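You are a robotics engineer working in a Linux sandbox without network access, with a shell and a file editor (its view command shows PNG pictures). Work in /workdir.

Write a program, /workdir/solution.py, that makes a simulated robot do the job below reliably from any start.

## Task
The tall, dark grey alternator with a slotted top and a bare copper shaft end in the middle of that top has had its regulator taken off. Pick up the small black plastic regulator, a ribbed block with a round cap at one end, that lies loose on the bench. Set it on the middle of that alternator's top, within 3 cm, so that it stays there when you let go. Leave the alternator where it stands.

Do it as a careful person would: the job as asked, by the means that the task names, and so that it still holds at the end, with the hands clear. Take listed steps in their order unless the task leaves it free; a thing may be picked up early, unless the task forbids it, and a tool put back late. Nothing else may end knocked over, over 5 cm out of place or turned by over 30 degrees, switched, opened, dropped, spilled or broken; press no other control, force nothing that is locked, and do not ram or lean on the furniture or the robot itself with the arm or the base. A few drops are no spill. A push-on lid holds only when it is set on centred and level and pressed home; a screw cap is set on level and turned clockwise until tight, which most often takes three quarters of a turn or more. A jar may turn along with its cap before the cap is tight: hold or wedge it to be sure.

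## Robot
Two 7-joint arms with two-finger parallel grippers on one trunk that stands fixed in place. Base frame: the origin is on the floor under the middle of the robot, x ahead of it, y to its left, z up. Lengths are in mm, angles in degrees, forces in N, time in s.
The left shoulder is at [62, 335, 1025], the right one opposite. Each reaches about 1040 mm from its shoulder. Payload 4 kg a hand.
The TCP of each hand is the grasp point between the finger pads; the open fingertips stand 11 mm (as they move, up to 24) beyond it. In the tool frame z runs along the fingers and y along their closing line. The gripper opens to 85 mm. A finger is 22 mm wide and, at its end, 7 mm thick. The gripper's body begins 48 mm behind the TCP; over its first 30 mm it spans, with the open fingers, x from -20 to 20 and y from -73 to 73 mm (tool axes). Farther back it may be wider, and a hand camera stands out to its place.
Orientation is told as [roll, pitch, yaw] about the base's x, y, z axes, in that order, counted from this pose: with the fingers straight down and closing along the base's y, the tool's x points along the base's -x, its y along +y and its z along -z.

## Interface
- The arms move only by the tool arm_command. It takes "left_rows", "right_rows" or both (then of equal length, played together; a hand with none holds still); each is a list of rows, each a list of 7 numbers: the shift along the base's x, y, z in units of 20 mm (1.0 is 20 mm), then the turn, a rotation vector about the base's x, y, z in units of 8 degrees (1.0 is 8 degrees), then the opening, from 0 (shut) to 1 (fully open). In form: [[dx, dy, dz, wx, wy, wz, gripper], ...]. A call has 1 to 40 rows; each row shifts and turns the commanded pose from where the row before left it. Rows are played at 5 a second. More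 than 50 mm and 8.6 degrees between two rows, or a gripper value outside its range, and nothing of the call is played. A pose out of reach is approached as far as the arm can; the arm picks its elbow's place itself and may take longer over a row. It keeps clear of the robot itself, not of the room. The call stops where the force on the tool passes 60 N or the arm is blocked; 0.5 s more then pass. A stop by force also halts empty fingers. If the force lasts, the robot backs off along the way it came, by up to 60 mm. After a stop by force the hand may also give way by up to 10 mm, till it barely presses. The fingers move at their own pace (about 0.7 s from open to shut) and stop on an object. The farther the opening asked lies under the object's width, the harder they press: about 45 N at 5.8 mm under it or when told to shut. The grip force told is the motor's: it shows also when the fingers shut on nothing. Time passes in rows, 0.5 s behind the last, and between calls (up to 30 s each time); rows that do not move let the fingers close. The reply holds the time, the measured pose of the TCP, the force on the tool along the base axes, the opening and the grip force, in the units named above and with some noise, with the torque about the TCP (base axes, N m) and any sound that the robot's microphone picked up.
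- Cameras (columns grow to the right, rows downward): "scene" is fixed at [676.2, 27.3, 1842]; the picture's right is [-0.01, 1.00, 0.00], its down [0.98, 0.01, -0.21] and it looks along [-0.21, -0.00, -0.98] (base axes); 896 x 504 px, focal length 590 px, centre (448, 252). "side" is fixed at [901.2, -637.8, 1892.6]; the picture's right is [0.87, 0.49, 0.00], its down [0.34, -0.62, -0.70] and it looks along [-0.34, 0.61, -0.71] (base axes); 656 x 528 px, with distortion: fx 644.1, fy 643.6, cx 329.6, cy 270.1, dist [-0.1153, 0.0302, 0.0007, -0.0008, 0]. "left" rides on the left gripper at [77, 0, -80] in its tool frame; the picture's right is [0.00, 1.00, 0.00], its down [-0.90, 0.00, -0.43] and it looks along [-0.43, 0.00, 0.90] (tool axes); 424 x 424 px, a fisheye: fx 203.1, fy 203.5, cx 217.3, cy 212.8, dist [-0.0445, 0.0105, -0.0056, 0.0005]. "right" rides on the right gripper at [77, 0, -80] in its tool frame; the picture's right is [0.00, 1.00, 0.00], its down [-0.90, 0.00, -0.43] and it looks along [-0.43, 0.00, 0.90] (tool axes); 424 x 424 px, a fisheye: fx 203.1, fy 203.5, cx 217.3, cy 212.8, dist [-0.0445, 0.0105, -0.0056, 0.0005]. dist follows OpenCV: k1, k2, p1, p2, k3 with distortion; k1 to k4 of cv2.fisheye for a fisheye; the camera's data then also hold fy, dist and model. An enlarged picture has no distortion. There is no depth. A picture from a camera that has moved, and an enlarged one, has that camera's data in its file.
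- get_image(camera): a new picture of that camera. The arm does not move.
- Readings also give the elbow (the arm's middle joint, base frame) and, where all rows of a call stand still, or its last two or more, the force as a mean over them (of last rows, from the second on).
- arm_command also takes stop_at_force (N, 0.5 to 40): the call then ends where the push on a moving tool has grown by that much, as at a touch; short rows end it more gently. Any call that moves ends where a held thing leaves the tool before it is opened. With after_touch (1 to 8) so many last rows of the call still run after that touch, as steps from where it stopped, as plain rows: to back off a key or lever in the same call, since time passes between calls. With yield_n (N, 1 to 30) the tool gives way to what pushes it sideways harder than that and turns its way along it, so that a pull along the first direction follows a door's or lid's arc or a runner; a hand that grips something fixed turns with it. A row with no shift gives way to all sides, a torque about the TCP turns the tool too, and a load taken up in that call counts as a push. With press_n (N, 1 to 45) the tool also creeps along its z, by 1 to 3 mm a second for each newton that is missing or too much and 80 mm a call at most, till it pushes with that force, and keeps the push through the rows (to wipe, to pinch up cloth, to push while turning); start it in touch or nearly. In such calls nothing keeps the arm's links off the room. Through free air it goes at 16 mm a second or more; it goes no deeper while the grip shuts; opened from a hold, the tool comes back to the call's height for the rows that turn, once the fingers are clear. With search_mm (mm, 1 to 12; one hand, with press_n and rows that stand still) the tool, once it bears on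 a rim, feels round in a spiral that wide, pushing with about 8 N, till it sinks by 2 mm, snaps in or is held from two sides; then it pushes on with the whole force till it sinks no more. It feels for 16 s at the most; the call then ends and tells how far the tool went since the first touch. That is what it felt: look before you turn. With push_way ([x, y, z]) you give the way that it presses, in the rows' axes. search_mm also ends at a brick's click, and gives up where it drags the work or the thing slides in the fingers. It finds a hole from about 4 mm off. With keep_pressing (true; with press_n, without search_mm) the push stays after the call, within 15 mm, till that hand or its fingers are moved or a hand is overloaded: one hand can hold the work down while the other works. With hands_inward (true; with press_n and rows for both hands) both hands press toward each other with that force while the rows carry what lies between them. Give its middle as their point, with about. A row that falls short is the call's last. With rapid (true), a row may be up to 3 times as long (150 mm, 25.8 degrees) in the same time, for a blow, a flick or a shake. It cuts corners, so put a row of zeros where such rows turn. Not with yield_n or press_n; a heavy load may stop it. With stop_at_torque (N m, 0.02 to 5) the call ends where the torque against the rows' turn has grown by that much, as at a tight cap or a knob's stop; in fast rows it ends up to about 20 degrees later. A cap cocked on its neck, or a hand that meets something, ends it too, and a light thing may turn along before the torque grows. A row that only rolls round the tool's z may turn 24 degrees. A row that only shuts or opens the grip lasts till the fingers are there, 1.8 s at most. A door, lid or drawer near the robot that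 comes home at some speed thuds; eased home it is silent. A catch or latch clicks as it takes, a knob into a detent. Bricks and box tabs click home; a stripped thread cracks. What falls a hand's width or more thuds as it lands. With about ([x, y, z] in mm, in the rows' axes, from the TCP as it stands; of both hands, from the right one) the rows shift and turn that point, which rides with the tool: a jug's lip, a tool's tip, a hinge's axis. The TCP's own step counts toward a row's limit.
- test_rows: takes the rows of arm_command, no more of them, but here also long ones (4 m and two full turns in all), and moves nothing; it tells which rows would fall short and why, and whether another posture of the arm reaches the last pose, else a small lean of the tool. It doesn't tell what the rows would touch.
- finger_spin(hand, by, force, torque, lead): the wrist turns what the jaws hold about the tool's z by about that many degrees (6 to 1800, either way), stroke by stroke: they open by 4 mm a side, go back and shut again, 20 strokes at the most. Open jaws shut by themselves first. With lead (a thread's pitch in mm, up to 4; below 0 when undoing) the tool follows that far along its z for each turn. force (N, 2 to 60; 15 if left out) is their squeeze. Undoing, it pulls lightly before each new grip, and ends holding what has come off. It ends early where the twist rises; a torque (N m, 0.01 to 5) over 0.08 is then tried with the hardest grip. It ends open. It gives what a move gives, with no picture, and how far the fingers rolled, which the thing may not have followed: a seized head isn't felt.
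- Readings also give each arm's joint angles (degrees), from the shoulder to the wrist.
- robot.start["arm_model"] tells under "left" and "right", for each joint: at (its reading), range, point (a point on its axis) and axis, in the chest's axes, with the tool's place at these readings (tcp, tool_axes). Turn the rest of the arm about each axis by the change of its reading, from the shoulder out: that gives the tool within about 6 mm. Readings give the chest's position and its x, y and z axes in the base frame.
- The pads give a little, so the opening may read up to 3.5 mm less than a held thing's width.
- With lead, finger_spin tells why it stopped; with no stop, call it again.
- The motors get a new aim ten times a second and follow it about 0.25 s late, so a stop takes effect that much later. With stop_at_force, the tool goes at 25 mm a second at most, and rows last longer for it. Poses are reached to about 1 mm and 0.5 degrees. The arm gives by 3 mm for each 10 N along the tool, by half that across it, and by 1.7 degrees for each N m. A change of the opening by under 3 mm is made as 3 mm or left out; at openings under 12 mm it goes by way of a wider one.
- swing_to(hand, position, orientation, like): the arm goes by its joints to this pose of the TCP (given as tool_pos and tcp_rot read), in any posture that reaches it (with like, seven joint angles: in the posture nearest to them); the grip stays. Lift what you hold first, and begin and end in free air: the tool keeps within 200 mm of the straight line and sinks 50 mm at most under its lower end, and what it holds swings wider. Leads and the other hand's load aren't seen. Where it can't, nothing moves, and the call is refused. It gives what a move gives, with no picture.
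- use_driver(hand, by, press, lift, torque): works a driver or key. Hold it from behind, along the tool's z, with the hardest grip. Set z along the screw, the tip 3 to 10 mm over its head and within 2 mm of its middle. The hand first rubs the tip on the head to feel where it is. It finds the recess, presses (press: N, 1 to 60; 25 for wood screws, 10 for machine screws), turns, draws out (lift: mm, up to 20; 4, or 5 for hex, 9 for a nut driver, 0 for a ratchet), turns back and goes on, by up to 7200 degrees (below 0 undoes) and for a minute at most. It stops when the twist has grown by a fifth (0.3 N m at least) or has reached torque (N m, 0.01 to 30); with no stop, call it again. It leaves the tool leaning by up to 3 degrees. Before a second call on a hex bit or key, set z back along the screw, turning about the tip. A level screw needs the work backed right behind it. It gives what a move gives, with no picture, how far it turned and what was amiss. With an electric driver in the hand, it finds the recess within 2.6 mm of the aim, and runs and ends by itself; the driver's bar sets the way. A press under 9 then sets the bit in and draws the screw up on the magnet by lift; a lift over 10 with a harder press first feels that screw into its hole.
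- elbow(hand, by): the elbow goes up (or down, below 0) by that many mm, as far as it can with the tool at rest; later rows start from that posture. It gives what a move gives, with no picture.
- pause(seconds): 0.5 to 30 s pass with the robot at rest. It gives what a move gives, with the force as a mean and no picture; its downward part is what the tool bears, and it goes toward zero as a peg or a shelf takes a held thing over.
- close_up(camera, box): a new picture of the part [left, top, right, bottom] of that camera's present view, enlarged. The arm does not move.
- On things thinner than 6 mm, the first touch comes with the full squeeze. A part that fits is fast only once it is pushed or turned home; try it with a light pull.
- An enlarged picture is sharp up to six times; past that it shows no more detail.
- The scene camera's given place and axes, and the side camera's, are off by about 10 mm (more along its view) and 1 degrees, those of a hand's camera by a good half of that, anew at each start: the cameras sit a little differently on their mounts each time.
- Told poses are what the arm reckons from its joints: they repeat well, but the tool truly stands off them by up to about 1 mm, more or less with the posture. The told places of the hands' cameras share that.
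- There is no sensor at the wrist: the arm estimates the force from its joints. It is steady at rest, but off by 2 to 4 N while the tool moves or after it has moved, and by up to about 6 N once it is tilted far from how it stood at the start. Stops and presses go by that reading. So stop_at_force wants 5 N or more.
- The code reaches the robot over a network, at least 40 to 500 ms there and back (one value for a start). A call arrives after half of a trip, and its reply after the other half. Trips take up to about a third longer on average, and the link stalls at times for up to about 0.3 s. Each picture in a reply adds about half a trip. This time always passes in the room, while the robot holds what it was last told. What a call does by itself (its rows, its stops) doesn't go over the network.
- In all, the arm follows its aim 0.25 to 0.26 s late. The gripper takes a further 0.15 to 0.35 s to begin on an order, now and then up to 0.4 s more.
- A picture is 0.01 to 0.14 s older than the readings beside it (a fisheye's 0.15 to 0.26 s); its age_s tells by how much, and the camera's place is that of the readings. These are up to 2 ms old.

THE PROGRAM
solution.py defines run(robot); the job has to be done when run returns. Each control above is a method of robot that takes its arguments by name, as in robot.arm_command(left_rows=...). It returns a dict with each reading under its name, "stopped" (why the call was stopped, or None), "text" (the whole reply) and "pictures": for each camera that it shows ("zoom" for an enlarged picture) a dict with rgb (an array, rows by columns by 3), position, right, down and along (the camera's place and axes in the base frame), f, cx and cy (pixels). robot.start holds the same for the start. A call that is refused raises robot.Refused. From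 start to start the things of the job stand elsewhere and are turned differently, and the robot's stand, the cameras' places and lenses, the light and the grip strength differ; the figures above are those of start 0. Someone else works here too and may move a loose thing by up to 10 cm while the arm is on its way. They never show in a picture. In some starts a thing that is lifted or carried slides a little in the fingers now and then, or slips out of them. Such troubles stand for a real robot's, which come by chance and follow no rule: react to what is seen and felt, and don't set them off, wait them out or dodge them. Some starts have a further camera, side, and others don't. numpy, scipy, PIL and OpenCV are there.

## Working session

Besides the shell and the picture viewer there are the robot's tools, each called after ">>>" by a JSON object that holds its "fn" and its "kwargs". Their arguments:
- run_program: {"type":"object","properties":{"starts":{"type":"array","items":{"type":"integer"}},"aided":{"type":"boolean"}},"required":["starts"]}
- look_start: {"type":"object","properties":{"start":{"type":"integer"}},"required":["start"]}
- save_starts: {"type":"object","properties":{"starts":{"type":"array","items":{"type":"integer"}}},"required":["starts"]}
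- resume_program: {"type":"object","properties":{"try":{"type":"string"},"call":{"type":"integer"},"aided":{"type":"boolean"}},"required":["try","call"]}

Start 0 reads:
clock: 0.0
left_tool_pos: [321.4, 194.2, 1250.2]
left_tcp_rot: [0.1, -0.1, -0.3]
left_ft_force: [0.0, 0.0, 0.0]
left_moment: [0.0, 0.0, 0.0]
left_grip_width: 85.2
left_grasp_force: 0.0
left_joint angles: [24.5, 0.3, -2.8, 68.5, 0.1, 111.2, 153.0]
left_elbow: [64.0, 334.0, 1446.0]
right_tool_pos: [359.2, -113.5, 1182.9]
right_tcp_rot: [0.0, -0.1, -0.1]
right_ft_force: [0.0, 0.0, 0.0]
right_moment: [0.0, 0.0, 0.0]
right_grip_width: 85.2
right_grasp_force: 0.1
right_joint angles: [34.7, 8.1, -1.3, 72.5, 0.2, 99.3, 144.0]
right_elbow: [110.9, -300.9, 1441.1]
chest position: [-0.2, 0.2, 1024.8]
chest axes: [[1.0, -0.0002, 0.0], [0.0002, 1.0, 0.0], [0.0, 0.0, 1.0]]
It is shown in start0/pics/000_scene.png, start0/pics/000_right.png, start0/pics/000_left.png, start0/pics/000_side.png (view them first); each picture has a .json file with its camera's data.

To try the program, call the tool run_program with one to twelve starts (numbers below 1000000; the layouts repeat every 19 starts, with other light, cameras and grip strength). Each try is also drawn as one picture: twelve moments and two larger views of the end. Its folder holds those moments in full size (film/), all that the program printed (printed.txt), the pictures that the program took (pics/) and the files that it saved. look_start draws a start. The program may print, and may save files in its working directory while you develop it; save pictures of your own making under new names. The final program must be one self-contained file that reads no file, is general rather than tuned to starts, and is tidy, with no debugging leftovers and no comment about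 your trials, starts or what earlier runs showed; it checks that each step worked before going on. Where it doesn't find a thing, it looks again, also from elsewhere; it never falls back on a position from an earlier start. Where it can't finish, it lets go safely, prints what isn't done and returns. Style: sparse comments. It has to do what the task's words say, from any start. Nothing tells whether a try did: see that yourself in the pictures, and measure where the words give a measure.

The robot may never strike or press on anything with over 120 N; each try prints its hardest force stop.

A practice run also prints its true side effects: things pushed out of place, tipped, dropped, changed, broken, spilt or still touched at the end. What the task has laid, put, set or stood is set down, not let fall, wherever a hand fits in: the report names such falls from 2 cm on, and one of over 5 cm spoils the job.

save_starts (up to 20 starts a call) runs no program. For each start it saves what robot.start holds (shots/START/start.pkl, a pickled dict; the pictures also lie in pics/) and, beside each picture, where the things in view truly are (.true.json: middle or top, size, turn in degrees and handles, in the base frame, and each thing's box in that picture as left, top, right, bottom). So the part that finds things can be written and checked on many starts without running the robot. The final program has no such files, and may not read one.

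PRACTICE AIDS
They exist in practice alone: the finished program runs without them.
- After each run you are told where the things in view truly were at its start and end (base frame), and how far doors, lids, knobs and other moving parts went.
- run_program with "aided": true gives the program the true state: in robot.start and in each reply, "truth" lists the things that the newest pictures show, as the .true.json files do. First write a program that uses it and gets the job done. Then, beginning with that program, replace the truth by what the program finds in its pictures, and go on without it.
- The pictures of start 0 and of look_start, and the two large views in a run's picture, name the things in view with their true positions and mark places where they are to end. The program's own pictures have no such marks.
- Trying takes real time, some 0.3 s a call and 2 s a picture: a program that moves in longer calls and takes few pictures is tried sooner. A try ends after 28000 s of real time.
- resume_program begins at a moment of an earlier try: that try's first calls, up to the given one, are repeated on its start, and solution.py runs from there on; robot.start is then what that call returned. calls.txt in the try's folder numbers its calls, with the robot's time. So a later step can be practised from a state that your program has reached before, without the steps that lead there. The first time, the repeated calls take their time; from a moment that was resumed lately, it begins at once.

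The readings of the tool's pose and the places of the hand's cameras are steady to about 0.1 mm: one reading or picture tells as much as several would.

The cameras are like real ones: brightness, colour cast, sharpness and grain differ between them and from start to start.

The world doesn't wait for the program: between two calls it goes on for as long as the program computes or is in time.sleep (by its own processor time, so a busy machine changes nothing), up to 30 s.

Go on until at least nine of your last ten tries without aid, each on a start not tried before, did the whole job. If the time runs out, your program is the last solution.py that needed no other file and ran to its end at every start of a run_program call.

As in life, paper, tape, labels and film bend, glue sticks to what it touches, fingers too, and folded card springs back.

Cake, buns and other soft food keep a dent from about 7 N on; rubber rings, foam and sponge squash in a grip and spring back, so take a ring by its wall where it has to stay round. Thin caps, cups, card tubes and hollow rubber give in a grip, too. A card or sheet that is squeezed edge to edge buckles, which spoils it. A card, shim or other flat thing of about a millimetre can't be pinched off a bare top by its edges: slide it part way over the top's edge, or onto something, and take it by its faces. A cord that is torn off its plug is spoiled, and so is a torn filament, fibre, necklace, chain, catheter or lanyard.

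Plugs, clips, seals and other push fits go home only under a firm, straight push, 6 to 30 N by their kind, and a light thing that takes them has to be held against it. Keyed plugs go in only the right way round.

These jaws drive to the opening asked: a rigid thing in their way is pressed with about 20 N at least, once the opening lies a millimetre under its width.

```bash
cd /workdir; ls -laR . | head -50; cat start0/pics/*.json; nproc; free -g; python3 -c "import cv2, scipy, numpy; print(cv2.__version__, scipy.__version__, numpy.__version__)"; pip list 2>/dev/null
```

```text
.:
total 16
drwxr-xr-x  4 agent agent 4096 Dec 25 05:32 .
drwxr-xr-x 22 root  root  4096 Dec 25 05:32 ..
drwxr-xr-x  2 agent agent 4096 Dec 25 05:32 pics
drwxr-xr-x  3 agent agent 4096 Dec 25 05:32 start0

./pics:
total 8
drwxr-xr-x 2 agent agent 4096 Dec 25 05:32 .
drwxr-xr-x 4 agent agent 4096 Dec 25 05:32 ..

./start0:
total 12
drwxr-xr-x 3 agent agent 4096 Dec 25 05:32 .
drwxr-xr-x 4 agent agent 4096 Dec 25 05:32 ..
drwxr-xr-x 2 agent agent 4096 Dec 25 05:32 pics

./start0/pics:
total 1768
drwxr-xr-x 2 agent agent   4096 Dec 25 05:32 .
drwxr-xr-x 3 agent agent   4096 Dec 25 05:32 ..
-rw-r--r-- 1 agent agent    271 Jan  1  1970 000_left.json
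-rw-r--r-- 1 agent agent 250138 Jan  1  1970 000_left.png
-rw-r--r-- 1 agent agent    273 Jan  1  1970 000_right.json
-rw-r--r-- 1 agent agent 269255 Jan  1  1970 000_right.png
-rw-r--r-- 1 agent agent    194 Jan  1  1970 000_scene.json
-rw-r--r-- 1 agent agent 747230 Jan  1  1970 000_scene.png
-rw-r--r-- 1 agent agent    273 Jan  1  1970 000_side.json
-rw-r--r-- 1 agent agent 511375 Jan  1  1970 000_side.png
{"position": [244.9, 194.7, 1329.5], "right": [0.0052, 1.0, 0.0011], "down": [0.9022, -0.0051, 0.4313], "along": [0.4313, -0.0013, -0.9022], "f": 203.1, "cx": 217.3, "cy": 212.8, "fy": 203.5, "dist": [-0.0445, 0.0105, -0.0056, 0.0005], "model": "fisheye", "age_s": 0.194}{"position": [282.5, -113.2, 1262.6], "right": [0.0013, 1.0, -0.0003], "down": [0.9016, -0.0011, 0.4324], "along": [0.4324, -0.0009, -0.9016], "f": 203.1, "cx": 217.3, "cy": 212.8, "fy": 203.5, "dist": [-0.0445, 0.0105, -0.0056, 0.0005], "model": "fisheye", "age_s": 0.217}{"position": [676.2, 27.3, 1842.0], "right": [-0.0111, 0.9999, 0.0], "down": [0.9778, 0.0109, -0.2091], "along": [-0.2091, -0.0023, -0.9779], "f": 590.1, "cx": 448.0, "cy": 252.0, "age_s": 0.04}{"position": [901.2, -637.8, 1892.6], "right": [0.8745, 0.4851, 0.0], "down": [0.3449, -0.6217, -0.7032], "along": [-0.3411, 0.6149, -0.711], "f": 644.1, "cx": 329.6, "cy": 270.1, "fy": 643.6, "dist": [-0.1153, 0.0302, 0.0007, -0.0008, 0], "model": "radial", "age_s": 0.04}2
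               total        used        free      shared  buff/cache   available
Mem:               3           0           3           0           0           3
Swap:              0           0           0
4.12.0 1.16.1 2.3.5
```

View /workdir/start0/pics/000_scene.png

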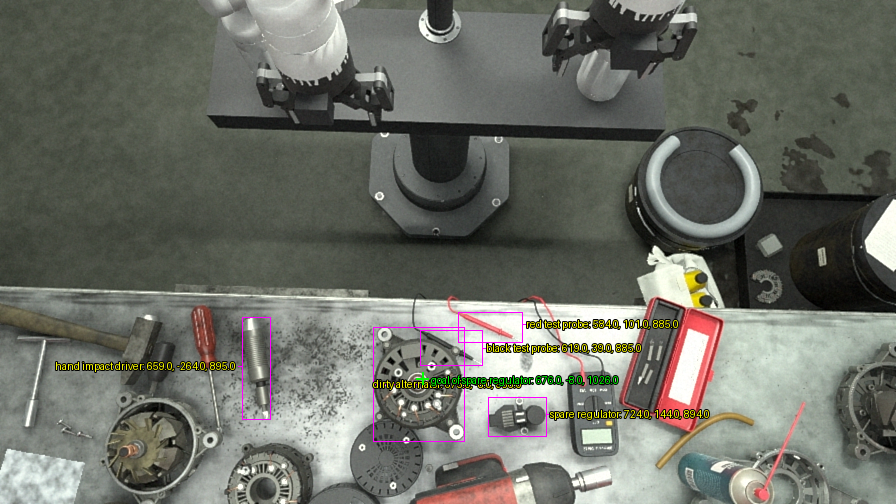

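View /workdir/start0/pics/000_right.png

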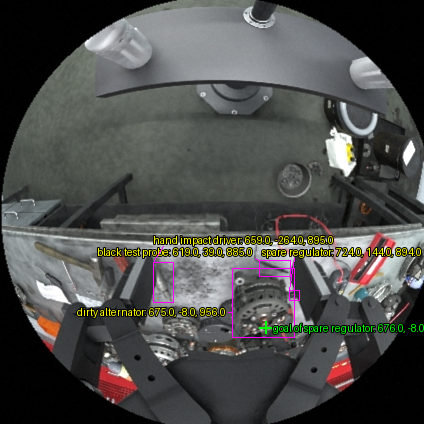

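View /workdir/start0/pics/000_left.png

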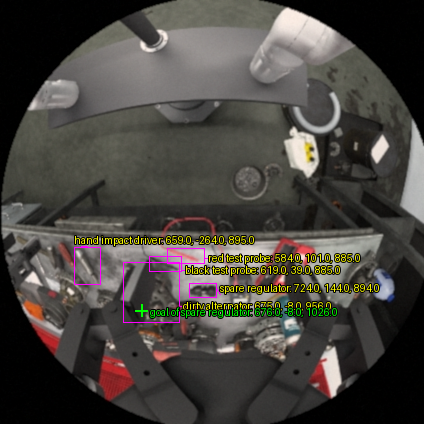

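View /workdir/start0/pics/000_side.png

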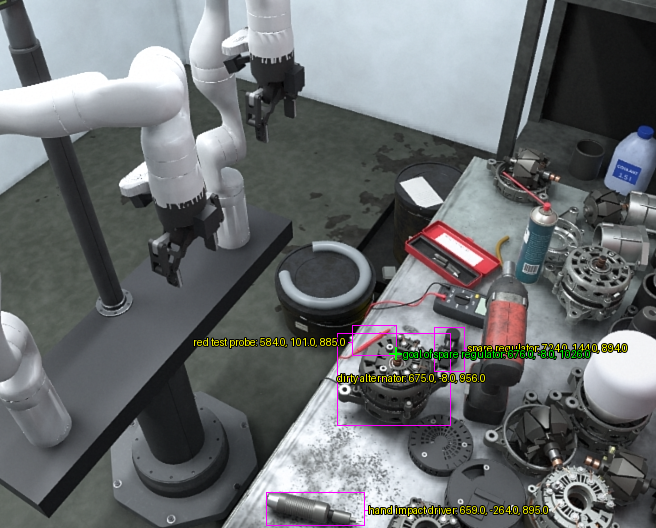

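>>> {"fn": "save_starts", "kwargs": {"starts": [0,1,2,3,4,5,6,7,8,9,10,11,12,13,14,15,16,17,18,19]}}

```text
shots/0: start.pkl, pics/000_scene.true.json, pics/000_right.true.json, pics/000_left.true.json, pics/000_side.true.json
shots/1: start.pkl, pics/000_scene.true.json, pics/000_right.true.json, pics/000_left.true.json, pics/000_side.true.json
shots/2: start.pkl, pics/000_scene.true.json, pics/000_right.true.json, pics/000_left.true.json, pics/000_side.true.json
shots/3: start.pkl, pics/000_scene.true.json, pics/000_right.true.json, pics/000_left.true.json, pics/000_side.true.json
shots/4: start.pkl, pics/000_scene.true.json, pics/000_right.true.json, pics/000_left.true.json, pics/000_side.true.json
shots/5: start.pkl, pics/000_scene.true.json, pics/000_right.true.json, pics/000_left.true.json, pics/000_side.true.json
shots/6: start.pkl, pics/000_scene.true.json, pics/000_right.true.json, pics/000_left.true.json, pics/000_side.true.json
shots/7: start.pkl, pics/000_scene.true.json, pics/000_right.true.json, pics/000_left.true.json, pics/000_side.true.json
shots/8: start.pkl, pics/000_scene.true.json, pics/000_right.true.json, pics/000_left.true.json, pics/000_side.true.json
shots/9: start.pkl, pics/000_scene.true.json, pics/000_right.true.json, pics/000_left.true.json, pics/000_side.true.json
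shots/10: start.pkl, pics/000_scene.true.json, pics/000_right.true.json, pics/000_left.true.json, pics/000_side.true.json
shots/11: start.pkl, pics/000_scene.true.json, pics/000_right.true.json, pics/000_left.true.json, pics/000_side.true.json
shots/12: start.pkl, pics/000_scene.true.json, pics/000_right.true.json, pics/000_left.true.json, pics/000_side.true.json
shots/13: start.pkl, pics/000_scene.true.json, pics/000_right.true.json, pics/000_left.true.json, pics/000_side.true.json
shots/14: start.pkl, pics/000_scene.true.json, pics/000_right.true.json, pics/000_left.true.json, pics/000_side.true.json
shots/15: start.pkl, pics/000_scene.true.json, pics/000_right.true.json, pics/000_left.true.json, pics/000_side.true.json
shots/16: start.pkl, pics/000_scene.true.json, pics/000_right.true.json, pics/000_left.true.json, pics/000_side.true.json
shots/17: start.pkl, pics/000_scene.true.json, pics/000_right.true.json, pics/000_left.true.json, pics/000_side.true.json
shots/18: start.pkl, pics/000_scene.true.json, pics/000_right.true.json, pics/000_left.true.json, pics/000_side.true.json
shots/19: start.pkl, pics/000_scene.true.json, pics/000_right.true.json, pics/000_left.true.json, pics/000_side.true.json
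```

```bash
cd /workdir; ls -R shots/0 shots/1; cat shots/0/pics/000_scene.true.json; python3 -c "
import pickle
s=pickle.load(open('shots/0/start.pkl','rb'))
for k,v in s.items():
    if k=='pictures':
        for c,p in v.items(): print(c,{a:(b if a!='rgb' else b.shape) for a,b in p.items()})
    else: print(k,v)
"
```

```text
shots/0:
pics
start.pkl

shots/0/pics:
000_left.json
000_left.png
000_left.true.json
000_right.json
000_right.png
000_right.true.json
000_scene.json
000_scene.png
000_scene.true.json
000_side.json
000_side.png
000_side.true.json

shots/1:
pics
start.pkl

shots/1/pics:
000_left.json
000_left.png
000_left.true.json
000_right.json
000_right.png
000_right.true.json
000_scene.json
000_scene.png
000_scene.true.json
000_side.json
000_side.png
000_side.true.json
{"time_s": 0.0, "things": [{"name": "spare regulator", "centre": [724.0, 144.0, 894.0], "size": [61.0, 87.0, 28.0], "yaw": 9.0, "tilt": 0, "foot_top_z": [880.0, 908.0], "box": [488, 397, 546, 436]}, {"name": "dirty alternator", "centre": [675.0, -8.0, 956.0], "size": [137.0, 183.0, 152.0], "yaw": -78.0, "tilt": 0, "foot_top_z": [880.0, 1032.0], "box": [373, 327, 464, 441]}, {"name": "black test probe", "centre": [619.0, 39.0, 885.0], "size": [13.0, 13.0, 112.0], "yaw": -26.0, "tilt": 92, "foot_top_z": [875.0, 896.0], "box": [420, 330, 482, 365]}, {"name": "red test probe", "centre": [584.0, 101.0, 885.0], "size": [13.0, 13.0, 112.0], "yaw": -22.0, "tilt": 92, "foot_top_z": [875.0, 896.0], "box": [458, 312, 522, 342]}, {"name": "hand impact driver", "centre": [659.0, -264.0, 895.0], "size": [32.0, 30.0, 161.0], "yaw": -75.0, "tilt": 90, "foot_top_z": [880.0, 910.0], "box": [242, 317, 270, 419]}]}stopped None
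text clock: 0.0
left_tool_pos: [321.4, 194.2, 1250.2]
left_tcp_rot: [0.1, -0.1, -0.3]
left_ft_force: [0.0, 0.0, 0.0]
left_moment: [0.0, 0.0, 0.0]
left_grip_width: 85.2
left_grasp_force: 0.0
left_joint angles: [24.5, 0.3, -2.8, 68.5, 0.1, 111.2, 153.0]
left_elbow: [64.0, 334.0, 1446.0]
right_tool_pos: [359.2, -113.5, 1182.9]
right_tcp_rot: [0.0, -0.1, -0.1]
right_ft_force: [0.0, 0.0, 0.0]
right_moment: [0.0, 0.0, 0.0]
right_grip_width: 85.2
right_grasp_force: 0.1
right_joint angles: [34.7, 8.1, -1.3, 72.5, 0.2, 99.3, 144.0]
right_elbow: [110.9, -300.9, 1441.1]
chest position: [-0.2, 0.2, 1024.8]
chest axes: [[1.0, -0.0002, 0.0], [0.0002, 1.0, 0.0], [0.0, 0.0, 1.0]]
clock 0.0
left_tool_pos [321.4, 194.2, 1250.2]
left_tcp_rot [0.1, -0.1, -0.3]
left_ft_force [0.0, 0.0, 0.0]
left_moment [0.0, 0.0, 0.0]
left_grip_width 85.2
left_grasp_force 0.0
left_joint angles [24.5, 0.3, -2.8, 68.5, 0.1, 111.2, 153.0]
left_elbow [64.0, 334.0, 1446.0]
right_tool_pos [359.2, -113.5, 1182.9]
right_tcp_rot [0.0, -0.1, -0.1]
right_ft_force [0.0, 0.0, 0.0]
right_moment [0.0, 0.0, 0.0]
right_grip_width 85.2
right_grasp_force 0.1
right_joint angles [34.7, 8.1, -1.3, 72.5, 0.2, 99.3, 144.0]
right_elbow [110.9, -300.9, 1441.1]
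chest position [-0.2, 0.2, 1024.8]
chest axes [[1.0, -0.0002, 0.0], [0.0002, 1.0, 0.0], [0.0, 0.0, 1.0]]
scene {'position': array([ 676.2,   27.3, 1842. ]), 'right': array([-0.0111,  0.9999,  0.    ]), 'down': array([ 0.9778,  0.0109, -0.2091]), 'along': array([-0.2091, -0.0023, -0.9779]), 'f': 590.1, 'cx': 448.0, 'cy': 252.0, 'age_s': 0.04, 'rgb': (504, 896, 3)}
right {'position': array([ 282.5, -113.2, 1262.6]), 'right': array([ 1.3e-03,  1.0e+00, -3.0e-04]), 'down': array([ 0.9016, -0.0011,  0.4324]), 'along': array([ 4.324e-01, -9.000e-04, -9.016e-01]), 'f': 203.1, 'cx': 217.3, 'cy': 212.8, 'fy': 203.5, 'dist': array([-0.0445,  0.0105, -0.0056,  0.0005]), 'model': 'fisheye', 'age_s': 0.217, 'rgb': (424, 424, 3)}
left {'position': array([ 244.9,  194.7, 1329.5]), 'right': array([0.0052, 1.    , 0.0011]), 'down': array([ 0.9022, -0.0051,  0.4313]), 'along': array([ 0.4313, -0.0013, -0.9022]), 'f': 203.1, 'cx': 217.3, 'cy': 212.8, 'fy': 203.5, 'dist': array([-0.0445,  0.0105, -0.0056,  0.0005]), 'model': 'fisheye', 'age_s': 0.194, 'rgb': (424, 424, 3)}
side {'position': array([ 901.2, -637.8, 1892.6]), 'right': array([0.8745, 0.4851, 0.    ]), 'down': array([ 0.3449, -0.6217, -0.7032]), 'along': array([-0.3411,  0.6149, -0.711 ]), 'f': 644.1, 'cx': 329.6, 'cy': 270.1, 'fy': 643.6, 'dist': array([-0.1153,  0.0302,  0.0007, -0.0008,  0.    ]), 'model': 'radial', 'age_s': 0.04, 'rgb': (528, 656, 3)}
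arm_model {'left': {'at': [24.52, 0.29, -2.81, 68.47, 0.13, 111.24, 153.01], 'range': [[-175.0, 175.0], [-126.0, 126.0], [-175.0, 175.0], [2.0, 145.0], [-175.0, 175.0], [-117.0, 117.0], [-175.0, 175.0]], 'point': [[60.0, 330.0, -128.4], [62.2, 334.9, 0.0], [65.8, 340.3, 210.4], [63.9, 334.2, 420.8], [233.5, 239.3, 496.3], [321.2, 193.8, 534.7], [321.2, 194.0, 367.2]], 'axis': [[0.0, 0.0, -1.0], [0.415, 0.9098, 0.0], [0.0046, -0.0021, 1.0], [0.4591, 0.8884, -0.0002], [0.8281, -0.4278, 0.3624], [0.4583, 0.8888, 0.0019], [0.0009, 0.0017, -1.0]], 'slides': [False, False, False, False, False, False, False], 'tcp': [321.4, 194.2, 225.2], 'tool_axes': [[-1.0, 0.0051, -0.0009], [0.0051, 1.0, 0.0017], [0.0009, 0.0017, -1.0]]}, 'right': {'at': [34.72, 8.08, -1.26, 72.53, 0.22, 99.29, 143.98], 'range': [[-175.0, 175.0], [-126.0, 126.0], [-175.0, 175.0], [2.0, 145.0], [-175.0, 175.0], [-117.0, 117.0], [-175.0, 175.0]], 'point': [[60.0, -330.0, -128.4], [63.1, -334.4, 0.0], [91.0, -322.8, 208.3], [111.5, -300.8, 416.6], [274.3, -175.0, 450.6], [358.8, -113.5, 467.9], [359.0, -113.3, 300.5]], 'axis': [[0.0, 0.0, 1.0], [-0.5696, 0.8219, 0.0], [-0.1155, -0.08, -0.9901], [-0.5874, 0.8093, 0.0031], [-0.7988, -0.5791, -0.1631], [-0.5869, 0.8097, -0.0007], [-0.0018, -0.0004, 1.0]], 'slides': [False, False, False, False, False, False, False], 'tcp': [359.3, -113.2, 158.4], 'tool_axes': [[-1.0, 0.0014, -0.0018], [0.0014, 1.0, 0.0005], [0.0018, 0.0004, -1.0]]}}
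```

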